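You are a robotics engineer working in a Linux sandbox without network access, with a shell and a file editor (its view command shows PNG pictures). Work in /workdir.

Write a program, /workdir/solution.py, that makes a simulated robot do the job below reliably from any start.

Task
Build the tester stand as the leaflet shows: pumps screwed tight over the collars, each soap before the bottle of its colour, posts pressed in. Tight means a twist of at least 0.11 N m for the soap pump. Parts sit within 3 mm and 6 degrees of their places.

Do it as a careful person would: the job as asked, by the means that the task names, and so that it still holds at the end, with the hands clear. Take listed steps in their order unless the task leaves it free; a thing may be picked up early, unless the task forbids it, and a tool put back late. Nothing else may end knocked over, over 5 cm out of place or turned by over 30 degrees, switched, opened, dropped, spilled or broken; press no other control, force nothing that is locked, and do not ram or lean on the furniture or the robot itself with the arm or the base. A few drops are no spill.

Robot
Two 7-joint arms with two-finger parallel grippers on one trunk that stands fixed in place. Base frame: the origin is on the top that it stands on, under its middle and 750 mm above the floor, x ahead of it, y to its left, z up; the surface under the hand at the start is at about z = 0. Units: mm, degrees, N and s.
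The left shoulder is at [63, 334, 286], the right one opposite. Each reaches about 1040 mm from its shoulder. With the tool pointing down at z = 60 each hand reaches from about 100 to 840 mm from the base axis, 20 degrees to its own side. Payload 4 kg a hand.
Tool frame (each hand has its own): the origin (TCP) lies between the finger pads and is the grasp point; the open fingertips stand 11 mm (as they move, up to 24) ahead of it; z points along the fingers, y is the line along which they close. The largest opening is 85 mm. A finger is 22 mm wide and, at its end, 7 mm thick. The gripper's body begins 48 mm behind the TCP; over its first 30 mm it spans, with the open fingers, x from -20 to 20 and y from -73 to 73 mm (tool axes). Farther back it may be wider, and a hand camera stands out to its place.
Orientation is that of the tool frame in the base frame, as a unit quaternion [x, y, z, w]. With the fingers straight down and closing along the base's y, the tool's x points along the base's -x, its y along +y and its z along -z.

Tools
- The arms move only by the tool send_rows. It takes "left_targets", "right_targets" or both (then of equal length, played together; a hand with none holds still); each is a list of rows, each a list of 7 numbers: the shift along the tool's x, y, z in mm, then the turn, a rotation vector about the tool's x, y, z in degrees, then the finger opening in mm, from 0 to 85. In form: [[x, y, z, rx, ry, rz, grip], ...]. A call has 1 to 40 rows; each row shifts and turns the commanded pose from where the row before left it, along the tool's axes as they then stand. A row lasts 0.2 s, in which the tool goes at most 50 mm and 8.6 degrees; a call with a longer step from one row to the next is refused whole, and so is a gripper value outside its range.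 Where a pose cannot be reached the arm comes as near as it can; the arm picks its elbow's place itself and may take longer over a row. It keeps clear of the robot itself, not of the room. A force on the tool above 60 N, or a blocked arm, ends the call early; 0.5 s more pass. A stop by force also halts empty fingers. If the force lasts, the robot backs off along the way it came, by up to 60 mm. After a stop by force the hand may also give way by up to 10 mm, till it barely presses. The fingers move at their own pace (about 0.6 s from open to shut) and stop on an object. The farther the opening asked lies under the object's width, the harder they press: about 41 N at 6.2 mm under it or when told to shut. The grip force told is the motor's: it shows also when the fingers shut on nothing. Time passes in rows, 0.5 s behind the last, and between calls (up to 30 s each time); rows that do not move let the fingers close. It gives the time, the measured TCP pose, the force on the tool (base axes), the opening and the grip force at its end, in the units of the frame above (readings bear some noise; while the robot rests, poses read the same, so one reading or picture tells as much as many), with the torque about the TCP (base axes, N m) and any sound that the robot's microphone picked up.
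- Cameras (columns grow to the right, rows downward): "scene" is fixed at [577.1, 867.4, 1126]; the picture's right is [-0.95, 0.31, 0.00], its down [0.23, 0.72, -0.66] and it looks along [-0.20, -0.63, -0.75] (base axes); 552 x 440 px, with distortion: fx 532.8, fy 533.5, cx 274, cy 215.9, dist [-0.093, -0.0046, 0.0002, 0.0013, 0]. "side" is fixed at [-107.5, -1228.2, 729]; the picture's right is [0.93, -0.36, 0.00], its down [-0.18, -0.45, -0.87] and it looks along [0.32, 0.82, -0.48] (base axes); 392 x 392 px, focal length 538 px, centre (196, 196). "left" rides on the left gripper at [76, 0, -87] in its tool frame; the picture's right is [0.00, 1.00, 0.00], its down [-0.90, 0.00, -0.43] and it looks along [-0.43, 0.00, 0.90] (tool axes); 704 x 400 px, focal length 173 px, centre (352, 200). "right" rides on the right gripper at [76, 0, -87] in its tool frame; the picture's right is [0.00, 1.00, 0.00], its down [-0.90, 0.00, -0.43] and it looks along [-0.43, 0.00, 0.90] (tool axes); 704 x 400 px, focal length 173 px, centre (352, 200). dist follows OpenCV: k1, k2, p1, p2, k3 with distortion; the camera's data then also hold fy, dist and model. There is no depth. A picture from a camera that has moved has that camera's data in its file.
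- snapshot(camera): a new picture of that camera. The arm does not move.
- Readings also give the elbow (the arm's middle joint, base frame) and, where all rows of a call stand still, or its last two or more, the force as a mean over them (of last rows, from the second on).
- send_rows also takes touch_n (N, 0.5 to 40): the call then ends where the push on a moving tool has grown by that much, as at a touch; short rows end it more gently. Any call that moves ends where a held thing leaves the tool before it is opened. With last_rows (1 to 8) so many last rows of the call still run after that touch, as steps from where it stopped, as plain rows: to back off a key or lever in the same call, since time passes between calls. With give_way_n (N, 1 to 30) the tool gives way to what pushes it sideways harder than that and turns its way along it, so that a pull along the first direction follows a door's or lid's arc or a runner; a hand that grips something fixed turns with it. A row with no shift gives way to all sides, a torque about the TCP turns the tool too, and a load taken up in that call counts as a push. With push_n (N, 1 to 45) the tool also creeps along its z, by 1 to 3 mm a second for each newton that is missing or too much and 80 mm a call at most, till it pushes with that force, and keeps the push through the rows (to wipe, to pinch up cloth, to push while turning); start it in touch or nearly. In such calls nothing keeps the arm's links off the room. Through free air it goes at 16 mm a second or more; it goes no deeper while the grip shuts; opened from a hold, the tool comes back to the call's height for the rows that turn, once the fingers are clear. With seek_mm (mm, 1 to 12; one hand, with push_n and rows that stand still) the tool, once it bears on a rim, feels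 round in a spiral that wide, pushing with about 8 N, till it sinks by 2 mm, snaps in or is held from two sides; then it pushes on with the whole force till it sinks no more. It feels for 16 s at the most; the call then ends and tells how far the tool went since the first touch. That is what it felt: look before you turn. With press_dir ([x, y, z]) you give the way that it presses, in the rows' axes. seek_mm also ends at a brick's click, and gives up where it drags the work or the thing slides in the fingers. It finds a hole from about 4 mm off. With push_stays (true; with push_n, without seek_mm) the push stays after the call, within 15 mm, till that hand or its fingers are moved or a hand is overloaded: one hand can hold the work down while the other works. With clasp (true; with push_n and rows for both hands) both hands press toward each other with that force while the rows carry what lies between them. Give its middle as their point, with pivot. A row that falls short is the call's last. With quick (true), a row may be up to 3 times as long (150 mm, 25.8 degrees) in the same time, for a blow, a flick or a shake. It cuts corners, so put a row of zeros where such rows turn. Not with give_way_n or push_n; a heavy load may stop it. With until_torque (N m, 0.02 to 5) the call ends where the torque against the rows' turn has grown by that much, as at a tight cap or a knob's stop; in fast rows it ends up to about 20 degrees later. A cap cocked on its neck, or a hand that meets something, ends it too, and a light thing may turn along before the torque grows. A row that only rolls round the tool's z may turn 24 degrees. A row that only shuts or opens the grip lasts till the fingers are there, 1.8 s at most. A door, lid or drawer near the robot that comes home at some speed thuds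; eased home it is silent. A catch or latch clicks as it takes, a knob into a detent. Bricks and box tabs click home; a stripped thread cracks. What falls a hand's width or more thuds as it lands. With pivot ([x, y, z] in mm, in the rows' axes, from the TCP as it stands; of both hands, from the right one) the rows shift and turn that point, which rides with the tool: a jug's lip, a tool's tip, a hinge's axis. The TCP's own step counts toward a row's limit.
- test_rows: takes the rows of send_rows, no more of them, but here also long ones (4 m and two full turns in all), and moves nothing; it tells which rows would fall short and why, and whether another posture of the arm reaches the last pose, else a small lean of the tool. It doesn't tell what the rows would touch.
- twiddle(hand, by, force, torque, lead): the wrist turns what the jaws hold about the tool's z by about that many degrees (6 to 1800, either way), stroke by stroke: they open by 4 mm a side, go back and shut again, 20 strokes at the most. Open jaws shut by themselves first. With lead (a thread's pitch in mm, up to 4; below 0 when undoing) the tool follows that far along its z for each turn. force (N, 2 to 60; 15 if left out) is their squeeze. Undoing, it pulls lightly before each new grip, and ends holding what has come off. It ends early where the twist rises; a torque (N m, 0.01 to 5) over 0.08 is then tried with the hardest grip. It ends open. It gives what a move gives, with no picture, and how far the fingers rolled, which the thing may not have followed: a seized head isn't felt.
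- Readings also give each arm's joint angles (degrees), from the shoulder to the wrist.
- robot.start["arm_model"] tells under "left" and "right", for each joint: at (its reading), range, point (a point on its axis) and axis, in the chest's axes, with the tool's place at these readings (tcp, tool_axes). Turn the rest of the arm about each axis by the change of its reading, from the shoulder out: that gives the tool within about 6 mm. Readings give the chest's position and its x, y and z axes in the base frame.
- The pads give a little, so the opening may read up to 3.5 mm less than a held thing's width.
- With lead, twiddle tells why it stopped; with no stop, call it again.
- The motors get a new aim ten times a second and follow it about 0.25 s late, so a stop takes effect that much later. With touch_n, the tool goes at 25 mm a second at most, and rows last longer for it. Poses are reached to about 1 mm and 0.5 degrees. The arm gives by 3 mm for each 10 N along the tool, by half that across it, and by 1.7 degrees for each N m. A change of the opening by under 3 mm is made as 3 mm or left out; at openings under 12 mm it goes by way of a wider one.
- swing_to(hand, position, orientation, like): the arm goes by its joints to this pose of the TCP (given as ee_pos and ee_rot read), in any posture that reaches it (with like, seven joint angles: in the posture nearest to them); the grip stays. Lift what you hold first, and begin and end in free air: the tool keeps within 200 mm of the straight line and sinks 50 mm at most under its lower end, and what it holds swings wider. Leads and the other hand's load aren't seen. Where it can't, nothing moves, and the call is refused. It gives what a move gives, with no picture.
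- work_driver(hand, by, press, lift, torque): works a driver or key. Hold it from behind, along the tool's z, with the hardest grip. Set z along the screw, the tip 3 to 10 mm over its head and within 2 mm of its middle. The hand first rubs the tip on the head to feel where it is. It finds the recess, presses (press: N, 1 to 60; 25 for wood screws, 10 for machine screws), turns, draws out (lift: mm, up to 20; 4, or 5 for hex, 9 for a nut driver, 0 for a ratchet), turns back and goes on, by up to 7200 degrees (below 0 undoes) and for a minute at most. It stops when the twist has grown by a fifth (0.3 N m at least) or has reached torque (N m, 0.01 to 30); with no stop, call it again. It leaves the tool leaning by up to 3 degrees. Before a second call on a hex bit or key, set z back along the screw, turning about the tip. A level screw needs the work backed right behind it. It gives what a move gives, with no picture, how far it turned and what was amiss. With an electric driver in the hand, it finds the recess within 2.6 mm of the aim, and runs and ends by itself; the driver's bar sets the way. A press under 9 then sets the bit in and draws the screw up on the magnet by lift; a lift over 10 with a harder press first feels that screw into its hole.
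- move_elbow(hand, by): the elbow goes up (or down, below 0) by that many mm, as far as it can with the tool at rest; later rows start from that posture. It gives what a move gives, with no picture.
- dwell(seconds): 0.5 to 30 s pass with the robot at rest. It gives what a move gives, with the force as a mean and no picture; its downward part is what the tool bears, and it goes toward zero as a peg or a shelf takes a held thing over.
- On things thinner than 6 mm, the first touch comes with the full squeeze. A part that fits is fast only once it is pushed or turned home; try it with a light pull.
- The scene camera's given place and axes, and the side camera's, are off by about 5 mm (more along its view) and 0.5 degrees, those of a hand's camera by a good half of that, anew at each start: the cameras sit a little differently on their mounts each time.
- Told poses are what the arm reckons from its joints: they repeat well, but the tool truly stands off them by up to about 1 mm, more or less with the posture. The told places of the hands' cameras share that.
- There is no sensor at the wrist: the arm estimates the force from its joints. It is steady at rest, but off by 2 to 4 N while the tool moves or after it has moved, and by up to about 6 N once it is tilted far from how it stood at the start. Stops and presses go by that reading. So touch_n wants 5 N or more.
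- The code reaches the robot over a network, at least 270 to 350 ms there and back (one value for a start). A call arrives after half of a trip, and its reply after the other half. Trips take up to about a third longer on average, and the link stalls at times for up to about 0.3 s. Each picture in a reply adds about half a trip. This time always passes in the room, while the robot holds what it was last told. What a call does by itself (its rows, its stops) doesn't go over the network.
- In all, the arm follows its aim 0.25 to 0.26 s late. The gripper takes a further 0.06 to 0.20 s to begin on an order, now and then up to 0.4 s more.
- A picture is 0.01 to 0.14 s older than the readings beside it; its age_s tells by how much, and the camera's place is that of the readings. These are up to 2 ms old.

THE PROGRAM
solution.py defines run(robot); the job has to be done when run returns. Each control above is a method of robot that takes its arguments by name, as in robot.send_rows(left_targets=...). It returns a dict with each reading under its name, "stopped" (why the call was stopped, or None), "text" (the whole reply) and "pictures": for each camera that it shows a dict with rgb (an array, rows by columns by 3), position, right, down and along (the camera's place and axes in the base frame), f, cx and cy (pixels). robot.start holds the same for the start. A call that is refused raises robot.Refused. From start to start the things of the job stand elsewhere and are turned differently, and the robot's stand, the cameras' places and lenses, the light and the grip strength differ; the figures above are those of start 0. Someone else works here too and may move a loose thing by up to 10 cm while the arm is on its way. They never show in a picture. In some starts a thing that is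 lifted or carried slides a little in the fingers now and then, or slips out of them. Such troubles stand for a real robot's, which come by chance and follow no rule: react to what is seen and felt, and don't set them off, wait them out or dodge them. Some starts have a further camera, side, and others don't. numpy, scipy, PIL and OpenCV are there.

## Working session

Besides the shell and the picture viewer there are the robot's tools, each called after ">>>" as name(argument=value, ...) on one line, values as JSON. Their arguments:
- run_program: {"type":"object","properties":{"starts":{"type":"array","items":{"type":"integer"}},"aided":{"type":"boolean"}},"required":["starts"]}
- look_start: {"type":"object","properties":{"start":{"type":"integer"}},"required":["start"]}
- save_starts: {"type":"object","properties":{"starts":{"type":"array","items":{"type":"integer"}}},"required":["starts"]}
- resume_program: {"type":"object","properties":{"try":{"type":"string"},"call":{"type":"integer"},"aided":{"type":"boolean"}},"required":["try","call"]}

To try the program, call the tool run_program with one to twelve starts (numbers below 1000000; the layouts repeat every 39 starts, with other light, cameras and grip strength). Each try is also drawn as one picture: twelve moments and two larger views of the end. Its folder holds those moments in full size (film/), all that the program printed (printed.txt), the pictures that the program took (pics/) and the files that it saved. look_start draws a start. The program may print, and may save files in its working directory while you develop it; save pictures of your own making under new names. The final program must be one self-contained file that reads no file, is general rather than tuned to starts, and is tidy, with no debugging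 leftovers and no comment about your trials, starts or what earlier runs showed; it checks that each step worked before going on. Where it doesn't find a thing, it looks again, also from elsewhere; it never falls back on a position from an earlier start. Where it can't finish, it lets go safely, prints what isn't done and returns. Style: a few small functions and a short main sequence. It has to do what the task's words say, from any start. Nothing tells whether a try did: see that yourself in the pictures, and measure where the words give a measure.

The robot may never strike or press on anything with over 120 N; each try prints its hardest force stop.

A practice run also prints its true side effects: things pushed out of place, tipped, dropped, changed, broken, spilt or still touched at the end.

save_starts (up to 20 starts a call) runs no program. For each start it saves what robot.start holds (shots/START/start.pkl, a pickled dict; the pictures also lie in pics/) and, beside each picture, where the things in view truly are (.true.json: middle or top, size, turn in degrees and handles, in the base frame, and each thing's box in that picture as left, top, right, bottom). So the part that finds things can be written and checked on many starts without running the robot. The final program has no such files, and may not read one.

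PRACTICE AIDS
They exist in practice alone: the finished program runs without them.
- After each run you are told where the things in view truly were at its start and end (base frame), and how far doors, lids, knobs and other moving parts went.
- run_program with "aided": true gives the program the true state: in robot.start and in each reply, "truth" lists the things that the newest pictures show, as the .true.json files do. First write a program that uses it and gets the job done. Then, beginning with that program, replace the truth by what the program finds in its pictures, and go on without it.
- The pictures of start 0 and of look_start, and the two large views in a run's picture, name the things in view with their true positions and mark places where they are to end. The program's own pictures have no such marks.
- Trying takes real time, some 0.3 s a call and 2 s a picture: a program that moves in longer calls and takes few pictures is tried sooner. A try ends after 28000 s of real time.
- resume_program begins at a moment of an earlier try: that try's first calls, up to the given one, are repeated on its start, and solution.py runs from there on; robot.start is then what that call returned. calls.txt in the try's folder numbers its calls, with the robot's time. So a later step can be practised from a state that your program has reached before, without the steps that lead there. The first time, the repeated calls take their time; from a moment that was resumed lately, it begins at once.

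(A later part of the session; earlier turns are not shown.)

View /workdir/view/a.png

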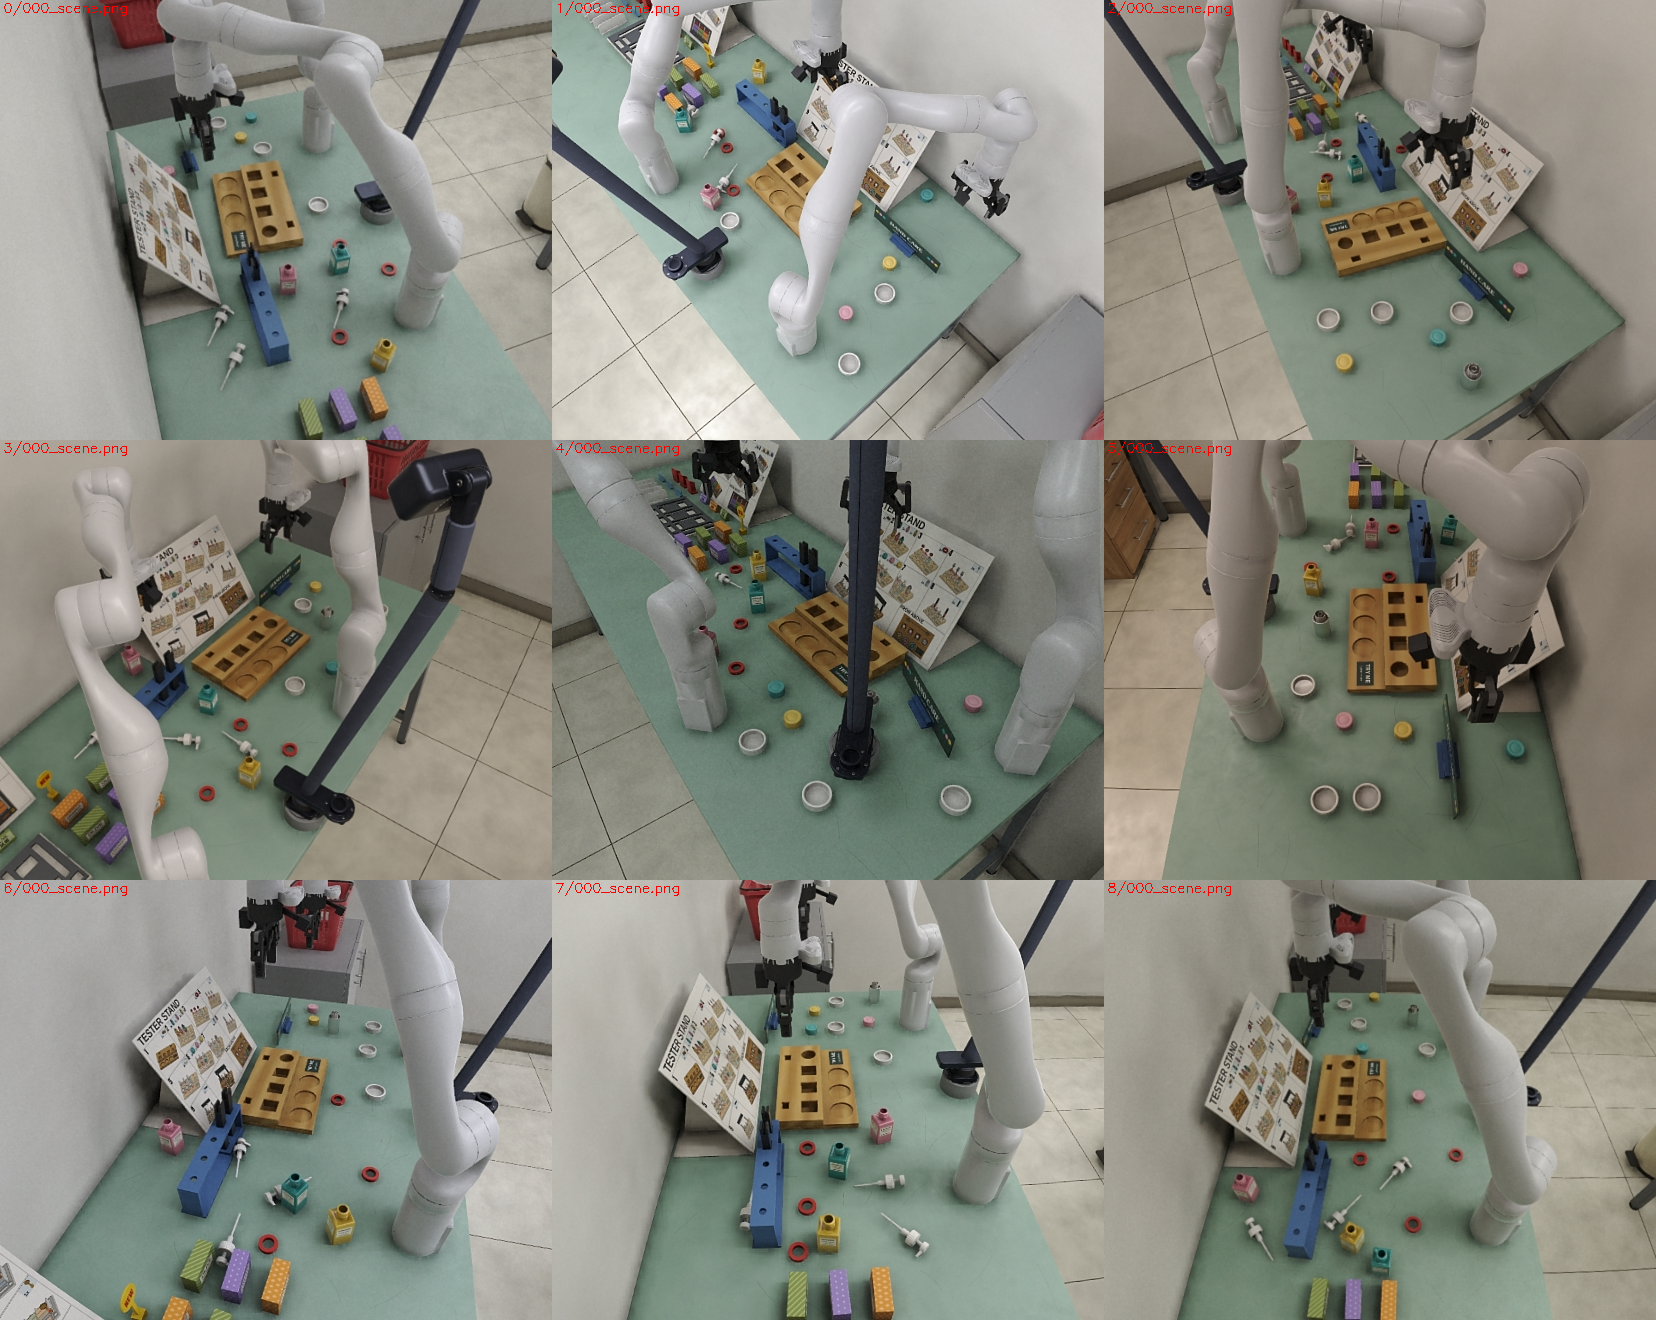

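View /workdir/view/b.png

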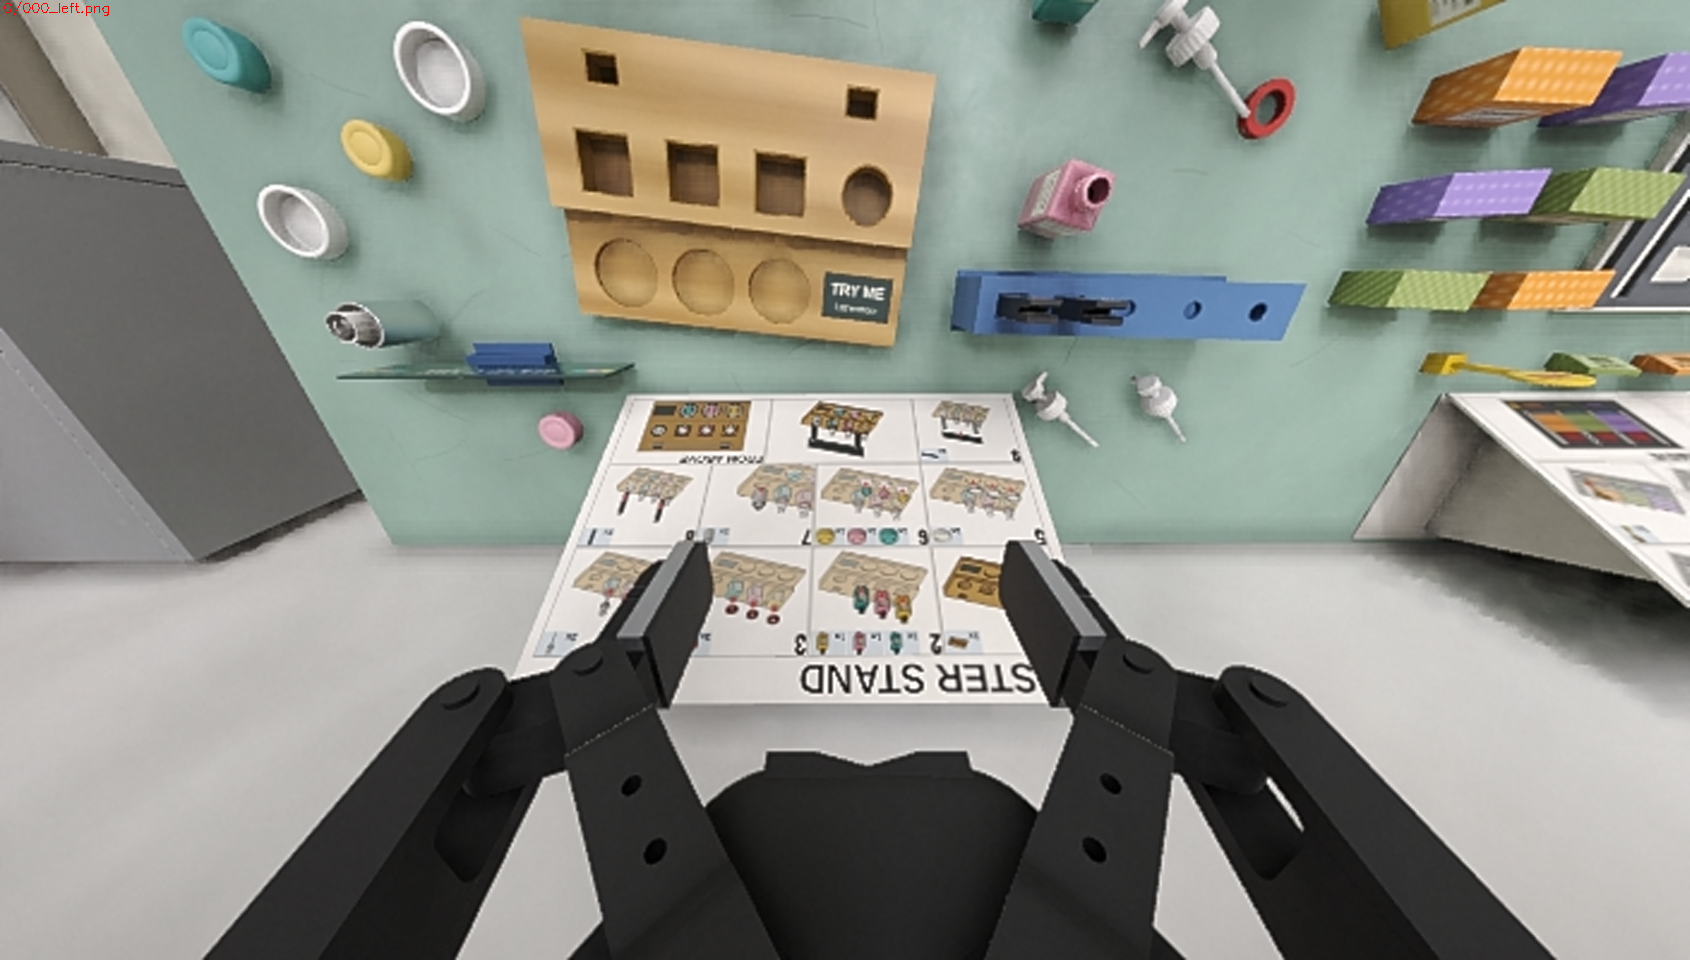

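```bash
cd /workdir; cat > dev/lay.py <<'E'
import json,glob,pickle
import numpy as np
for s in range(39):
    th={}
    for f in sorted(glob.glob(f'shots/{s}/pics/*.true.json')):
        for t in json.load(open(f))['things']:
            th[(t['name'],tuple(t['centre']))]=t
    d=pickle.load(open(f'shots/{s}/start.pkl','rb'))
    b=[t for t in th.values() if t['name']=='tester stand base'][0]
    sg=[t for t in th.values() if 'sign' in t['name']]
    print(s,len(th),'base',b['centre'],b['yaw'],'sign',[(t['centre'],t['yaw']) for t in sg],'L',d['left_ee_pos'],'R',d['right_ee_pos'], d['left_ee_rot'],d['right_ee_rot'],d['chest position'])
names={}
for s in range(39):
    for f in sorted(glob.glob(f'shots/{s}/pics/*.true.json')):
        for t in json.load(open(f))['things']:
            names.setdefault((t['name'],tuple(t['size'])),set()).add((s,tuple(t['centre']),t['tilt']))
for k,v in names.items():
    a=np.array([x[1] for x in v]); print(k,len(v),a.min(0),a.max(0),set(x[2] for x in v))
E
python3 dev/lay.py
```

```text
0 16 base [328.0, -116.0, 18.0] 84.0 sign [([465.0, -370.0, 36.0], -90.0)] L [458.9, -19.6, 369.4] R [412.0, -472.8, 286.6] [0.001, 1.0, 0.0, 0.0] [0.001, 1.0, 0.0, 0.001] [-0.1, -0.1, 285.5]
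1 16 base [350.0, 0.0, 18.0] -90.0 sign [([465.0, -320.0, 36.0], -90.0)] L [459.1, 22.2, 368.8] R [545.4, -425.1, 272.3] [0.0, 1.0, 0.0, 0.0] [0.0, 1.0, -0.001, -0.002] [0.0, -0.1, 285.8]
2 16 base [339.0, -377.0, 18.0] 171.0 sign [([470.0, -646.0, 36.0], -85.0)] L [459.5, -7.4, 368.7] R [377.5, -553.3, 368.4] [0.0, 1.0, 0.0, 0.0] [-0.001, 1.0, 0.0, 0.0] [-0.0, 0.1, 285.8]
3 16 base [397.0, -350.0, 18.0] -93.0 sign [([504.0, -663.0, 36.0], -90.0)] L [460.0, -4.8, 368.9] R [413.4, -507.8, 305.1] [0.0, 1.0, 0.0, 0.0] [0.001, 1.0, 0.0, 0.0] [0.1, 0.0, 285.9]
4 16 base [335.0, 87.0, 18.0] -133.0 sign [([142.0, -138.0, 36.0], -156.0)] L [415.9, 350.1, 347.3] R [376.3, 14.4, 320.9] [-0.001, 1.0, 0.0, 0.001] [0.0, 1.0, 0.001, 0.001] [0.0, 0.1, 285.8]
5 16 base [350.0, -100.0, 18.0] -90.0 sign [([465.0, -420.0, 36.0], -90.0)] L [459.4, 4.9, 368.7] R [446.9, -440.1, 350.2] [0.001, 1.0, 0.0, 0.0] [0.0, 1.0, 0.0, 0.0] [-0.1, -0.1, 286.0]
6 16 base [416.0, -44.0, 18.0] -88.0 sign [([498.0, -385.0, 36.0], -87.0)] L [458.7, -27.7, 368.1] R [428.0, -456.7, 288.2] [-0.001, 1.0, 0.002, -0.001] [0.0, 1.0, 0.0, 0.001] [-0.2, 0.2, 285.8]
7 16 base [395.0, -17.0, 18.0] -91.0 sign [([534.0, -361.0, 36.0], -94.0)] L [451.9, 84.8, 287.4] R [411.9, -354.3, 305.3] [0.002, 1.0, 0.0, 0.002] [0.001, 1.0, 0.0, 0.0] [0.1, -0.1, 286.0]
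8 16 base [411.0, -62.0, 18.0] -90.0 sign [([571.0, -383.0, 36.0], -98.0)] L [459.6, -14.1, 365.4] R [486.5, -397.8, 310.2] [0.0, 1.0, 0.0, 0.0] [0.0, 1.0, 0.0, 0.001] [-0.1, 0.0, 285.7]
9 16 base [237.0, 45.0, 18.0] 132.0 sign [([533.0, -291.0, 36.0], -83.0)] L [423.7, 178.4, 351.9] R [428.3, -167.1, 364.7] [0.0, 1.0, 0.0, 0.001] [0.0, 1.0, 0.0, 0.0] [0.0, 0.0, 285.9]
10 16 base [429.0, 79.0, 18.0] -90.0 sign [([481.0, -221.0, 36.0], -88.0)] L [429.9, 162.6, 319.5] R [439.2, -138.3, 325.6] [0.0, 1.0, 0.0, 0.0] [0.002, 1.0, 0.001, 0.0] [-0.1, 0.2, 286.0]
11 16 base [378.0, 48.0, 18.0] -89.0 sign [([505.0, -257.0, 36.0], -91.0)] L [410.2, 207.4, 359.1] R [435.5, -146.0, 303.7] [0.0, 1.0, -0.001, 0.001] [-0.001, 1.0, 0.001, 0.0] [0.2, -0.1, 285.7]
12 16 base [250.0, -31.0, 18.0] 76.0 sign [([515.0, -320.0, 36.0], -90.0)] L [543.2, -12.7, 302.6] R [469.4, -425.7, 326.9] [0.0, 1.0, 0.0, 0.0] [0.0, 1.0, 0.0, 0.001] [0.1, 0.0, 285.8]
13 16 base [346.0, 163.0, 18.0] 91.0 sign [([454.0, -150.0, 36.0], -103.0)] L [449.5, 305.3, 311.7] R [367.1, -81.9, 358.1] [0.001, 1.0, -0.001, 0.0] [0.0, 1.0, 0.0, 0.0] [0.0, -0.1, 285.8]
14 16 base [338.0, 88.0, 18.0] -92.0 sign [([466.0, -268.0, 36.0], -90.0)] L [419.7, 187.6, 302.0] R [497.3, -219.5, 284.8] [0.0, 1.0, 0.0, 0.0] [0.001, 1.0, 0.0, 0.001] [-0.1, 0.1, 285.8]
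15 16 base [350.0, -115.0, 18.0] -87.0 sign [([534.0, -425.0, 36.0], -90.0)] L [543.1, -9.8, 303.9] R [437.5, -541.4, 359.5] [0.001, 1.0, 0.0, 0.0] [0.0, 1.0, 0.0, 0.0] [0.1, -0.1, 285.7]
16 16 base [385.0, 98.0, 18.0] -87.0 sign [([526.0, -235.0, 36.0], -78.0)] L [421.1, 184.6, 367.9] R [484.3, -247.5, 327.5] [0.0, 1.0, 0.0, 0.0] [0.002, 1.0, 0.0, 0.001] [0.1, 0.0, 285.7]
17 16 base [398.0, -8.0, 18.0] -92.0 sign [([478.0, -347.0, 36.0], -121.0)] L [452.0, 82.5, 360.5] R [453.4, -300.2, 274.6] [0.001, 1.0, 0.0, 0.0] [0.001, 1.0, 0.0, 0.0] [0.0, -0.0, 285.8]
18 16 base [367.0, 100.0, 18.0] 173.0 sign [([521.0, -169.0, 36.0], -89.0)] L [368.4, 76.0, 349.0] R [472.0, -269.9, 305.8] [0.001, 1.0, 0.0, 0.0] [0.0, 1.0, 0.0, 0.0] [-0.2, 0.0, 285.8]
19 16 base [408.0, -2.0, 18.0] -89.0 sign [([493.0, -355.0, 36.0], -73.0)] L [452.5, 83.2, 345.6] R [374.4, -266.3, 333.7] [0.0, 1.0, 0.0, 0.0] [0.002, 1.0, 0.001, 0.0] [-0.0, 0.1, 286.0]
20 16 base [402.0, 142.0, 18.0] -91.0 sign [([547.0, -206.0, 36.0], -68.0)] L [408.6, 211.7, 305.2] R [439.4, -135.2, 350.3] [0.0, 1.0, 0.001, 0.0] [0.0, 1.0, 0.0, 0.0] [-0.1, 0.0, 286.0]
21 16 base [410.0, -19.0, 18.0] -94.0 sign [([511.0, -351.0, 36.0], -110.0)] L [446.6, 112.4, 280.9] R [487.5, -240.3, 322.8] [-0.001, 1.0, 0.001, 0.0] [0.001, 1.0, 0.0, 0.0] [0.1, 0.1, 285.8]
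22 16 base [417.0, -64.0, 18.0] 94.0 sign [([537.0, -402.0, 36.0], -94.0)] L [455.1, 66.9, 369.0] R [378.3, -389.8, 308.9] [0.0, 1.0, 0.0, 0.0] [0.0, 1.0, 0.0, -0.001] [0.1, 0.0, 285.8]
23 16 base [424.0, -2.0, 18.0] -89.0 sign [([529.0, -366.0, 36.0], -108.0)] L [457.8, 45.4, 364.2] R [452.4, -504.9, 293.7] [0.0, 1.0, 0.0, 0.0] [0.0, 1.0, 0.0, 0.0] [-0.0, 0.2, 285.7]
24 16 base [347.0, -3.0, 18.0] -87.0 sign [([478.0, -357.0, 36.0], -79.0)] L [541.0, 49.2, 309.4] R [363.7, -282.5, 326.7] [0.0, 1.0, 0.0, 0.0] [0.001, 1.0, 0.001, 0.001] [-0.1, -0.0, 285.8]
25 16 base [414.0, 133.0, 18.0] -88.0 sign [([525.0, -208.0, 36.0], -68.0)] L [404.9, 217.8, 356.5] R [436.7, -144.0, 334.9] [0.0, 1.0, 0.0, 0.001] [0.0, 1.0, -0.002, 0.001] [0.1, 0.0, 285.9]
26 16 base [350.0, 100.0, 18.0] -90.0 sign [([438.0, -204.0, 36.0], -99.0)] L [418.0, 191.7, 319.2] R [419.1, -190.1, 332.9] [0.0, 1.0, 0.0, 0.0] [0.001, 1.0, 0.001, 0.001] [0.1, -0.0, 285.9]
27 16 base [359.0, 84.0, 18.0] -90.0 sign [([443.0, -225.0, 36.0], -89.0)] L [445.1, 113.9, 314.4] R [482.8, -250.2, 263.1] [0.001, 1.0, 0.0, 0.0] [0.0, 1.0, 0.001, 0.001] [-0.2, 0.1, 285.7]
28 16 base [418.0, -152.0, 18.0] -91.0 sign [([478.0, -456.0, 36.0], -94.0)] L [457.3, -41.5, 368.5] R [386.0, -561.8, 369.0] [0.0, 1.0, 0.0, -0.001] [0.001, 1.0, 0.001, 0.001] [0.1, -0.1, 285.8]
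29 16 base [405.0, -45.0, 18.0] -92.0 sign [([522.0, -346.0, 36.0], -89.0)] L [542.2, 43.1, 343.2] R [490.2, -517.9, 305.2] [0.0, 1.0, 0.0, 0.0] [0.0, 1.0, -0.001, 0.001] [-0.0, -0.0, 285.8]
30 16 base [355.0, -17.0, 18.0] -89.0 sign [([465.0, -320.0, 36.0], -90.0)] L [459.8, -9.2, 368.9] R [436.4, -484.8, 331.4] [0.0, 1.0, 0.0, 0.0] [-0.002, 1.0, -0.001, 0.0] [-0.1, -0.0, 285.9]
31 16 base [352.0, 0.0, 18.0] -90.0 sign [([465.0, -320.0, 36.0], -90.0)] L [454.3, 70.0, 368.7] R [451.5, -303.9, 330.4] [0.0, 1.0, 0.0, 0.0] [0.002, 1.0, 0.0, 0.001] [0.0, -0.1, 285.8]
32 16 base [413.0, -56.0, 18.0] -88.0 sign [([506.0, -403.0, 36.0], -91.0)] L [539.3, 66.4, 343.5] R [488.9, -413.0, 283.8] [0.0, 1.0, 0.0, 0.0] [-0.001, 1.0, -0.001, 0.0] [0.0, 0.2, 285.6]
33 16 base [250.0, 48.0, 18.0] -45.0 sign [([563.0, -285.0, 36.0], -85.0)] L [369.8, 70.7, 357.6] R [454.2, -298.0, 357.3] [0.0, 1.0, 0.0, 0.0] [0.0, 1.0, 0.0, 0.0] [-0.1, -0.2, 285.8]
34 16 base [400.0, 50.0, 18.0] -90.0 sign [([502.0, -311.0, 36.0], -86.0)] L [537.9, 75.1, 296.6] R [441.5, -317.7, 264.2] [0.001, 1.0, 0.0, 0.0] [0.001, 1.0, 0.0, 0.0] [-0.2, -0.1, 285.7]
35 16 base [388.0, 134.0, 18.0] -86.0 sign [([515.0, -170.0, 36.0], -90.0)] L [442.4, 125.6, 318.5] R [467.8, -278.4, 303.2] [0.0, 1.0, 0.0, 0.0] [0.001, 1.0, 0.001, -0.001] [0.3, -0.1, 285.8]
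36 16 base [239.0, 143.0, 18.0] 10.0 sign [([515.0, -174.0, 36.0], -89.0)] L [492.6, 309.7, 325.8] R [419.9, -187.4, 343.7] [0.0, 1.0, 0.0, 0.0] [0.0, 1.0, 0.0, 0.0] [-0.0, -0.1, 285.6]
37 16 base [418.0, 53.0, 18.0] -92.0 sign [([492.0, -314.0, 36.0], -76.0)] L [428.1, 169.2, 318.9] R [473.8, -265.8, 278.1] [0.0, 1.0, 0.0, 0.0] [0.003, 1.0, 0.002, -0.001] [-0.1, 0.1, 285.8]
38 16 base [413.0, 135.0, 18.0] -94.0 sign [([530.0, -210.0, 36.0], -87.0)] L [410.8, 206.6, 350.0] R [434.6, -150.5, 313.0] [0.0, 1.0, 0.0, 0.0] [0.0, 1.0, 0.001, 0.0] [0.1, 0.0, 285.7]
('tester stand base', (310.0, 204.0, 36.0)) 39 [ 237. -377.   18.] [429. 163.  18.] {0}
('ginger tester bottle', (40.0, 40.0, 92.0)) 39 [  77. -176.   46.] [695. 624.  46.] {0}
('tester collar', (38.0, 38.0, 10.0)) 117 [  60. -124.    5.] [698. 593.   5.] {0}
('soap dish', (56.0, 56.0, 18.0)) 117 [-101. -738.    9.] [632. 206.   9.] {0}
('round ginger soap', (39.0, 39.0, 22.0)) 39 [  69. -723.   11.] [599. 138.  11.] {0}
('lotus tester bottle', (40.0, 40.0, 92.0)) 39 [ 100. -149.   46.] [682. 609.  46.] {0}
('round lotus soap', (39.0, 39.0, 22.0)) 39 [  91. -668.   11.] [679.  52.  11.] {0}
('seaweed tester bottle', (40.0, 40.0, 92.0)) 39 [  57. -117.   46.] [611. 587.  46.] {0}
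('round seaweed soap', (39.0, 39.0, 22.0)) 39 [  54. -725.   11.] [699. 193.  11.] {0}
('scent strip holder', (40.0, 40.0, 74.0)) 39 [ 111. -845.   37.] [620.  51.  37.] {0}
('hand care sign', (250.0, 3.0, 62.0)) 39 [ 142. -663.   36.] [ 571. -138.   36.] {0}
('soap pump', (29.0, 38.0, 112.0)) 39 [117. 105.   9.] [634. 615.  68.] {36, 8, 10, 76, 78, 79, 82, 89, 90}
```

```bash
cd /workdir; cat > dev/base.py <<'E'
import numpy as np, cv2, pickle
from scipy.spatial.transform import Rotation as Rot

class Arm:
    def __init__(s, robot, hand):
        s.robot, s.hand = robot, hand
        s.grip = 85.0
        s.r = robot.start
    def pose(s):
        return np.array(s.r[s.hand+'_ee_pos']), Rot.from_quat(s.r[s.hand+'_ee_rot']).as_matrix()
    def rows(s, p, R, step=40., ang=8.):
        p0, R0 = s.pose()
        rv = Rot.from_matrix(R0.T @ R).as_rotvec()
        n = max(1, int(np.ceil(max(np.linalg.norm(p-p0)/step, np.degrees(np.linalg.norm(rv))/ang))))
        out=[]
        for i in range(n):
            Ri = R0 @ Rot.from_rotvec(rv*i/n).as_matrix()
            out.append([*map(float,Ri.T@(p-p0)/n), *map(float,np.degrees(rv)/n), s.grip])
        return out
    def go(s, p, R=None, step=40., ang=8., **kw):
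        if R is None: R = s.pose()[1]
        rows = s.rows(np.array(p,float), R, step, ang)
        for i in range(0,len(rows),40):
            s.r = s.robot.send_rows(**{s.hand+'_targets': rows[i:i+40]}, **kw)
            if s.r['stopped']: print('STOP', s.r['stopped']); break
        return s.r
    def send(s, rows, **kw):
        s.r = s.robot.send_rows(**{s.hand+'_targets': rows}, **kw)
        return s.r

def down(yaw=0., pitch=0., roll=0.):
    return (Rot.from_euler('z', yaw, degrees=True) * Rot.from_euler('y', 180-pitch, degrees=True)* Rot.from_euler('z', roll, degrees=True)).as_matrix()
E
cat dev/base.py > solution.py; cat >> solution.py <<'E'
def run(robot):
    L=Arm(robot,'left')
    r=L.go([459,-46,400]); print(r['text']); print(r.keys(), r['pictures'].keys())
    print(robot.test_rows(left_targets=[[0,0,0,0,0,170,85]])['text'])
    print(robot.test_rows(left_targets=[[0,0,0,0,0,-170,85]])['text'])
    C=np.array([568,-46,133.]); n=np.array([-0.877,0,0.479]); up=np.array([0.479,0,0.877])
    for u,v in [(0,190),(-110,190),(110,190),(110,110),(0,110),(-110,110)]:
        R=down(0,45)
        p=C+n*75+up*(v-40)+np.array([0,u,0])
        r=L.go(p,R); print(p,r['left_ee_pos'],r['time_s'])
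        r=robot.snapshot(camera='left')
    print(r['text'])
E
```

```text
(no output)
```

>>> run_program(starts=[0])

```text
start 0: the program ran to its end; ended at 18 s after 15 calls; force stops 0; side effects: none; picture: runs/003_start0/film.png
truly, at the start (base frame, mm): tester stand base middle [328.0, -116.0, 18.0], turned 84.0 degrees; ginger tester bottle middle [191.0, 422.0, 46.0], turned 128.0 degrees; tester collar middle [256.0, 334.0, 5.0], turned -77.0 degrees; soap dish middle [154.0, -68.0, 9.0], turned -102.0 degrees; round ginger soap middle [284.0, -424.0, 11.0], turned 176.0 degrees; lotus tester bottle middle [326.0, 163.0, 46.0], turned -105.0 degrees; tester collar middle [149.0, 81.0, 5.0], turned 65.0 degrees; soap dish middle [336.0, -519.0, 9.0], turned -158.0 degrees; round lotus soap middle [536.0, -341.0, 11.0], turned -17.0 degrees; seaweed tester bottle middle [180.0, 147.0, 46.0], turned 87.0 degrees; tester collar middle [60.0, 194.0, 5.0], turned 10.0 degrees; soap dish middle [233.0, -349.0, 9.0], turned -27.0 degrees; round seaweed soap middle [223.0, -513.0, 11.0], turned -66.0 degrees; scent strip holder middle [421.0, -459.0, 37.0], turned 32.0 degrees; hand care sign middle [465.0, -370.0, 36.0], turned -90.0 degrees; soap pump middle [232.0, 266.0, 12.0], turned -37.0 degrees
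truly, at the end (base frame, mm): tester stand base middle [328.0, -116.0, 18.0], turned 84.0 degrees; ginger tester bottle middle [191.0, 422.0, 46.0], turned 128.0 degrees; tester collar middle [256.0, 334.0, 5.0], turned -77.0 degrees; soap dish middle [154.0, -68.0, 9.0], turned -102.0 degrees; round ginger soap middle [284.0, -424.0, 11.0], turned 176.0 degrees; lotus tester bottle middle [326.0, 163.0, 46.0], turned -105.0 degrees; tester collar middle [149.0, 81.0, 5.0], turned 65.0 degrees; soap dish middle [336.0, -519.0, 9.0], turned -158.0 degrees; round lotus soap middle [536.0, -341.0, 11.0], turned -17.0 degrees; seaweed tester bottle middle [180.0, 147.0, 46.0], turned 87.0 degrees; tester collar middle [60.0, 194.0, 5.0], turned 10.0 degrees; soap dish middle [233.0, -349.0, 9.0], turned -27.0 degrees; round seaweed soap middle [223.0, -513.0, 11.0], turned -66.0 degrees; scent strip holder middle [421.0, -459.0, 37.0], turned 32.0 degrees; hand care sign middle [465.0, -370.0, 36.0], turned -90.0 degrees; soap pump middle [232.0, 266.0, 12.0], turned -37.0 degrees
time_s: 1.1
left_ee_pos: [459.2, -45.5, 399.6]
left_ee_rot: [0.001, 1.0, 0.0, -0.001]
left_wrist_force: [1.8, 0.8, 0.0]
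left_wrist_torque: [-0.29, 0.15, -0.11]
left_width: 85.2
left_grip_force: 0.0
left_joint angles: [38.7, 36.2, -12.3, 39.2, 7.5, 105.2, 133.3]
left_elbow: [255.9, 179.7, 626.0]
right_ee_pos: [412.0, -472.8, 286.6]
right_ee_rot: [0.0, 1.0, 0.0, 0.001]
right_wrist_force: [0.0, -0.1, 0.0]
right_wrist_torque: [0.01, 0.0, 0.0]
right_width: 85.2
right_grip_force: 0.1
right_joint angles: [22.1, 15.3, 56.9, 99.1, -13.5, 72.8, -142.1]
right_elbow: [171.2, -294.0, 689.9]
left joints allow a turn about the tool's z of: [50.0, -330.0]
chest position: [-0.1, -0.1, 285.5]
chest axes: [[1.0, 0.0, 0.0], [0.0, 1.0, 0.0], [0.0, 0.0, 1.0]]
dict_keys(['stopped', 'text', 'time_s', 'left_ee_pos', 'left_ee_rot', 'left_wrist_force', 'left_wrist_torque', 'left_width', 'left_grip_force', 'left_joint angles', 'left_elbow', 'right_ee_pos', 'right_ee_rot', 'right_wrist_force', 'right_wrist_torque', 'right_width', 'right_grip_force', 'right_joint angles', 'right_elbow', "left joints allow a turn about the tool's z of", 'chest position', 'chest axes', 'pictures']) dict_keys([])
left hand would fall short: row 1 (row 1: joint 6, 7 at its end (1 is at the shoulder); short by 1.0 mm and 106.0 degrees; another posture of the arm reaches the last pose)
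every row is in reach
[574.075 -46.    300.475] [574.0, -46.4, 301.2] 4.2
[ 574.075 -156.     300.475] [574.2, -155.6, 300.4] 7.0
[574.075  64.    300.475] [574.9, 63.3, 300.1] 10.4
[535.755  64.    230.315] [535.3, 64.4, 230.2] 12.5
[535.755 -46.    230.315] [536.2, -44.8, 232.5] 15.3
[ 535.755 -156.     230.315] [535.2, -156.0, 229.3] 17.5
taken
```

```bash
cd /workdir; ls -R runs/003_start0; cat runs/003_start0/calls.txt; python3 - <<'E'
import cv2,glob,numpy as np,json
fs=sorted(glob.glob('runs/003_start0/pics/*left.png'))
print(fs)
# rectify on leaflet plane
C=np.array([568,-46,133.]); n=np.array([-0.877,0,0.479]); up=np.array([0.479,0,0.877]); rt=np.array([0,-1,0.])
ims=[]
for f in fs:
    im=cv2.imread(f); ims.append(cv2.rotate(im,cv2.ROTATE_180))
M=np.vstack([np.hstack(ims[i:i+2]) for i in range(len(ims)-6,len(ims),2)])
cv2.imwrite('view/a.png',M)
E
```

```text
runs/003_start0:
calls.txt
film
film.png
pics
printed.txt
solution.py

runs/003_start0/film:
00_0s.png
01_0s.png
02_7s.png
03_7s.png
04_7s.png
05_12s.png
06_12s.png
07_18s.png
08_18s.png
09_18s.png
10_18s.png
11_18s.png

runs/003_start0/pics:
000_left.json
000_left.png
000_right.json
000_right.png
000_scene.json
000_scene.png
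000_side.json
000_side.png
005_left.json
005_left.png
008_left.json
008_left.png
010_left.json
010_left.png
013_left.json
013_left.png
015_left.json
015_left.png
018_left.json
018_left.png
1 1.1 s send_rows
2 1.6 s test_rows
3 1.9 s test_rows
4 4.2 s send_rows
5 4.5 s snapshot
6 7.0 s send_rows
7 7.3 s snapshot
8 10.4 s send_rows
9 10.8 s snapshot
10 12.5 s send_rows
11 12.9 s snapshot
12 15.3 s send_rows
13 15.7 s snapshot
14 17.5 s send_rows
15 17.9 s snapshot
['runs/003_start0/pics/000_left.png', 'runs/003_start0/pics/005_left.png', 'runs/003_start0/pics/008_left.png', 'runs/003_start0/pics/010_left.png', 'runs/003_start0/pics/013_left.png', 'runs/003_start0/pics/015_left.png', 'runs/003_start0/pics/018_left.png']
```

View /workdir/view/a.png

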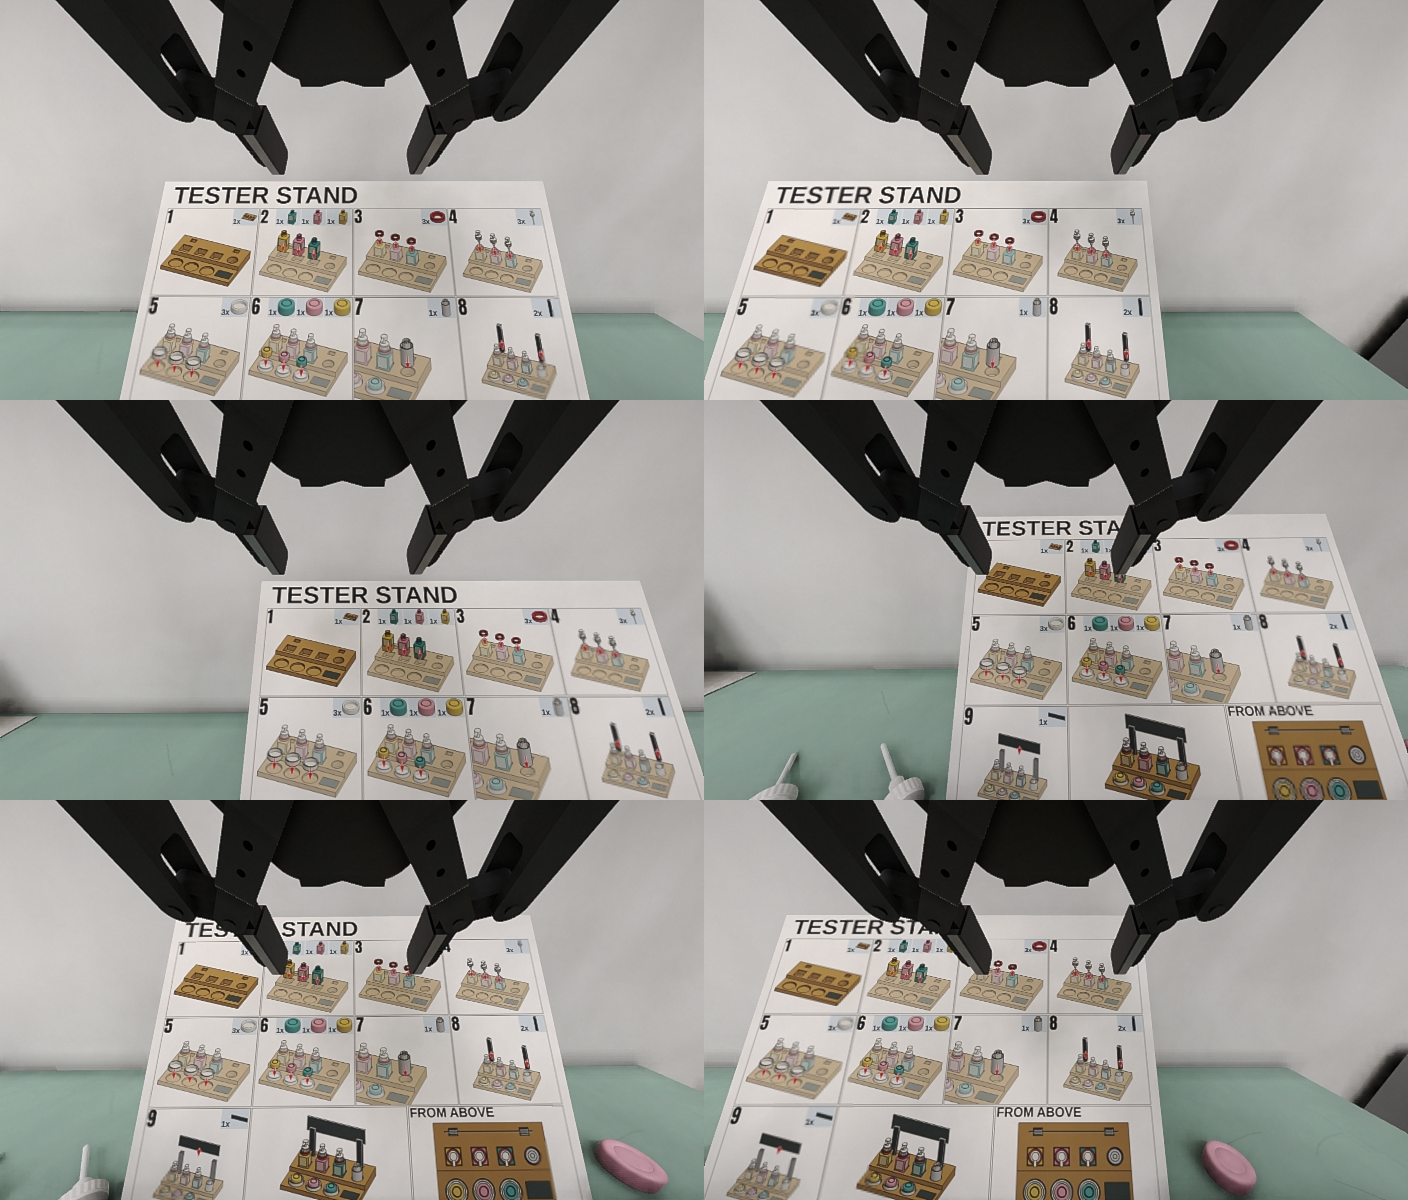

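```bash
cd /workdir; cat > dev/leaf.py <<'E'
import cv2,numpy as np
ims=[]
for s in range(39):
    im=cv2.imread(f'shots/{s}/pics/000_left.png')
    im=cv2.rotate(im[100:300,100:450],cv2.ROTATE_180).copy()
    cv2.putText(im,str(s),(3,14),0,0.5,(0,0,255),2)
    ims.append(im)
ims.append(ims[0]*0)
cv2.imwrite('view/b.png',np.vstack([np.hstack(ims[i:i+5]) for i in range(0,40,5)]))
E
python3 dev/leaf.py
cat dev/base.py > solution.py; cat >> solution.py <<'E'
def camgo(A, cam, R):
    p=np.array(cam)-R@np.array([76,0,-87.])
    r=A.go(p,R); A.send([[0,0,0,0,0,0,A.grip]]); print(np.round(p),A.r[A.hand+'_ee_pos'],A.r['time_s'])
    A.robot.snapshot(camera=A.hand)
def run(robot):
    L=Arm(robot,'left')
    C=np.array([568,-46,133.]); n=np.array([-0.877,0,0.479]); up=np.array([0.479,0,0.877])
    L.go([459,-46,400])
    R=down(0,45)
    for u,v in [(110,100),(0,100),(-110,100),(-110,25),(0,25),(110,25),(110,-45),(0,-45),(-110,-45)]:
        camgo(L,C+n*125+up*v+np.array([0,u,0]),R)
    L.go([400,-100,300]); 
    R=down(0,-10)
    for c in [(330,-116,260),(330,-40,200),(330,-190,200)]:
        camgo(L,c,R)
    L.go([400,100,330]); 
    for c in [(400,160,300),(410,300,260),(510,190,250),(230,280,170),(320,160,230)]:
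        camgo(L,c,R)
    L.go([330,130,330]);
    Rr=Arm(robot,'right'); Rr.r=L.r
    for c in [(440,-370,220),(330,-400,200),(400,-460,220)]:
        camgo(Rr,c,R)
E
```

```text
(no output)
```

View /workdir/view/b.png

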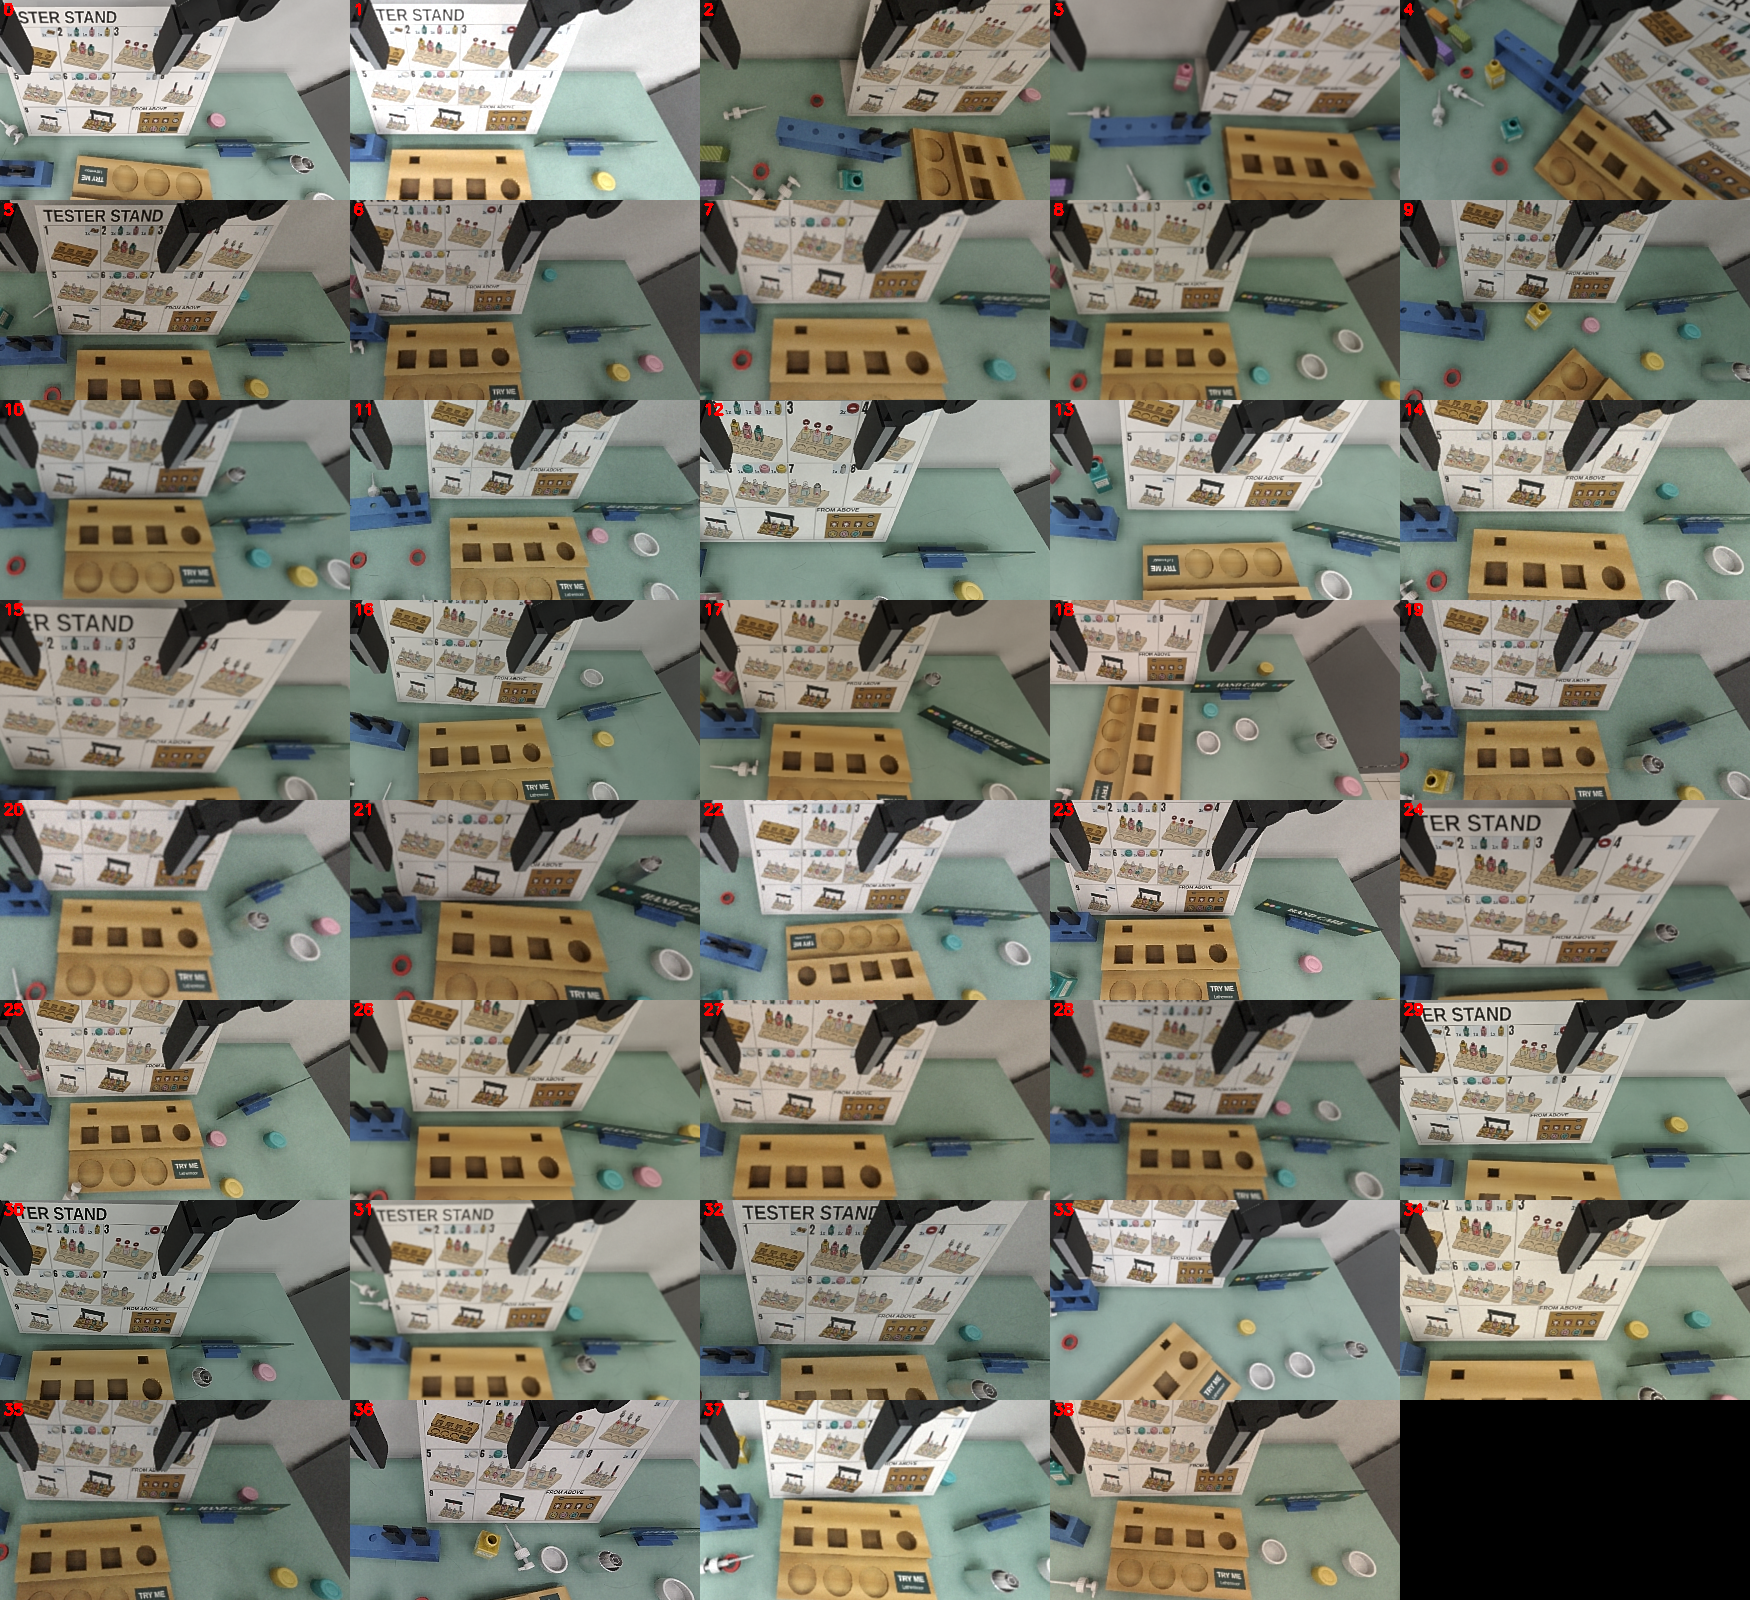

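>>> run_program(starts=[0])

```text
start 0: the program ran to its end; ended at 82 s after 64 calls; force stops 1, the hardest at 60 N; side effects: none; picture: runs/004_start0/film.png
truly, at the start (base frame, mm): tester stand base middle [328.0, -116.0, 18.0], turned 84.0 degrees; ginger tester bottle middle [191.0, 422.0, 46.0], turned 128.0 degrees; tester collar middle [256.0, 334.0, 5.0], turned -77.0 degrees; soap dish middle [154.0, -68.0, 9.0], turned -102.0 degrees; round ginger soap middle [284.0, -424.0, 11.0], turned 176.0 degrees; lotus tester bottle middle [326.0, 163.0, 46.0], turned -105.0 degrees; tester collar middle [149.0, 81.0, 5.0], turned 65.0 degrees; soap dish middle [336.0, -519.0, 9.0], turned -158.0 degrees; round lotus soap middle [536.0, -341.0, 11.0], turned -17.0 degrees; seaweed tester bottle middle [180.0, 147.0, 46.0], turned 87.0 degrees; tester collar middle [60.0, 194.0, 5.0], turned 10.0 degrees; soap dish middle [233.0, -349.0, 9.0], turned -27.0 degrees; round seaweed soap middle [223.0, -513.0, 11.0], turned -66.0 degrees; scent strip holder middle [421.0, -459.0, 37.0], turned 32.0 degrees; hand care sign middle [465.0, -370.0, 36.0], turned -90.0 degrees; soap pump middle [232.0, 266.0, 12.0], turned -37.0 degrees
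truly, at the end (base frame, mm): tester stand base middle [328.0, -116.0, 18.0], turned 84.0 degrees; ginger tester bottle middle [191.0, 422.0, 46.0], turned 128.0 degrees; tester collar middle [256.0, 334.0, 5.0], turned -77.0 degrees; soap dish middle [154.0, -68.0, 9.0], turned -102.0 degrees; round ginger soap middle [284.0, -424.0, 11.0], turned 176.0 degrees; lotus tester bottle middle [326.0, 163.0, 46.0], turned -105.0 degrees; tester collar middle [149.0, 81.0, 5.0], turned 65.0 degrees; soap dish middle [336.0, -519.0, 9.0], turned -158.0 degrees; round lotus soap middle [536.0, -341.0, 11.0], turned -17.0 degrees; seaweed tester bottle middle [180.0, 147.0, 46.0], turned 87.0 degrees; tester collar middle [60.0, 194.0, 5.0], turned 10.0 degrees; soap dish middle [233.0, -349.0, 9.0], turned -27.0 degrees; round seaweed soap middle [223.0, -513.0, 11.0], turned -66.0 degrees; scent strip holder middle [421.0, -459.0, 37.0], turned 32.0 degrees; hand care sign middle [465.0, -370.0, 36.0], turned -90.0 degrees; soap pump middle [232.0, 266.0, 12.0], turned -37.0 degrees
[622.  64. 273.] [622.4, 64.0, 273.7] 4.5
[622. -46. 273.] [622.0, -46.3, 273.6] 9.2
[ 622. -156.  273.] [621.7, -156.0, 272.0] 12.3
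[ 586. -156.  207.] [585.8, -156.1, 206.8] 15.2
[586. -46. 207.] [585.9, -46.3, 207.7] 18.4
[586.  64. 207.] [585.8, 64.2, 207.0] 21.7
[552.  64. 146.] [552.3, 63.9, 146.3] 24.7
[552. -46. 146.] [552.3, -45.6, 144.7] 27.9
[ 552. -156.  146.] [552.0, -156.4, 146.2] 32.5
[ 390. -116.  161.] [390.1, -115.5, 161.2] 38.6
[390. -40. 101.] [390.2, -39.9, 100.3] 41.7
[ 390. -190.  101.] [389.6, -190.1, 100.9] 45.0
[460. 160. 201.] [459.7, 159.6, 201.1] 51.5
[470. 300. 161.] [468.5, 300.2, 161.0] 55.0
[570. 190. 151.] [570.4, 190.2, 150.0] 59.8
STOP stopped in row 8 (left hand): the force on the tool passed its limit at 60 N (the readings are from after the stop); the commanded pose is now the measured one
[290. 280.  71.] [351.3, 252.9, 102.5] 63.8
[380. 160. 131.] [379.0, 160.3, 131.2] 67.1
[ 500. -370.  121.] [500.0, -369.8, 121.6] 73.7
[ 390. -400.  101.] [389.6, -400.0, 101.6] 77.0
[ 460. -460.  121.] [460.4, -460.1, 121.1] 81.0
```

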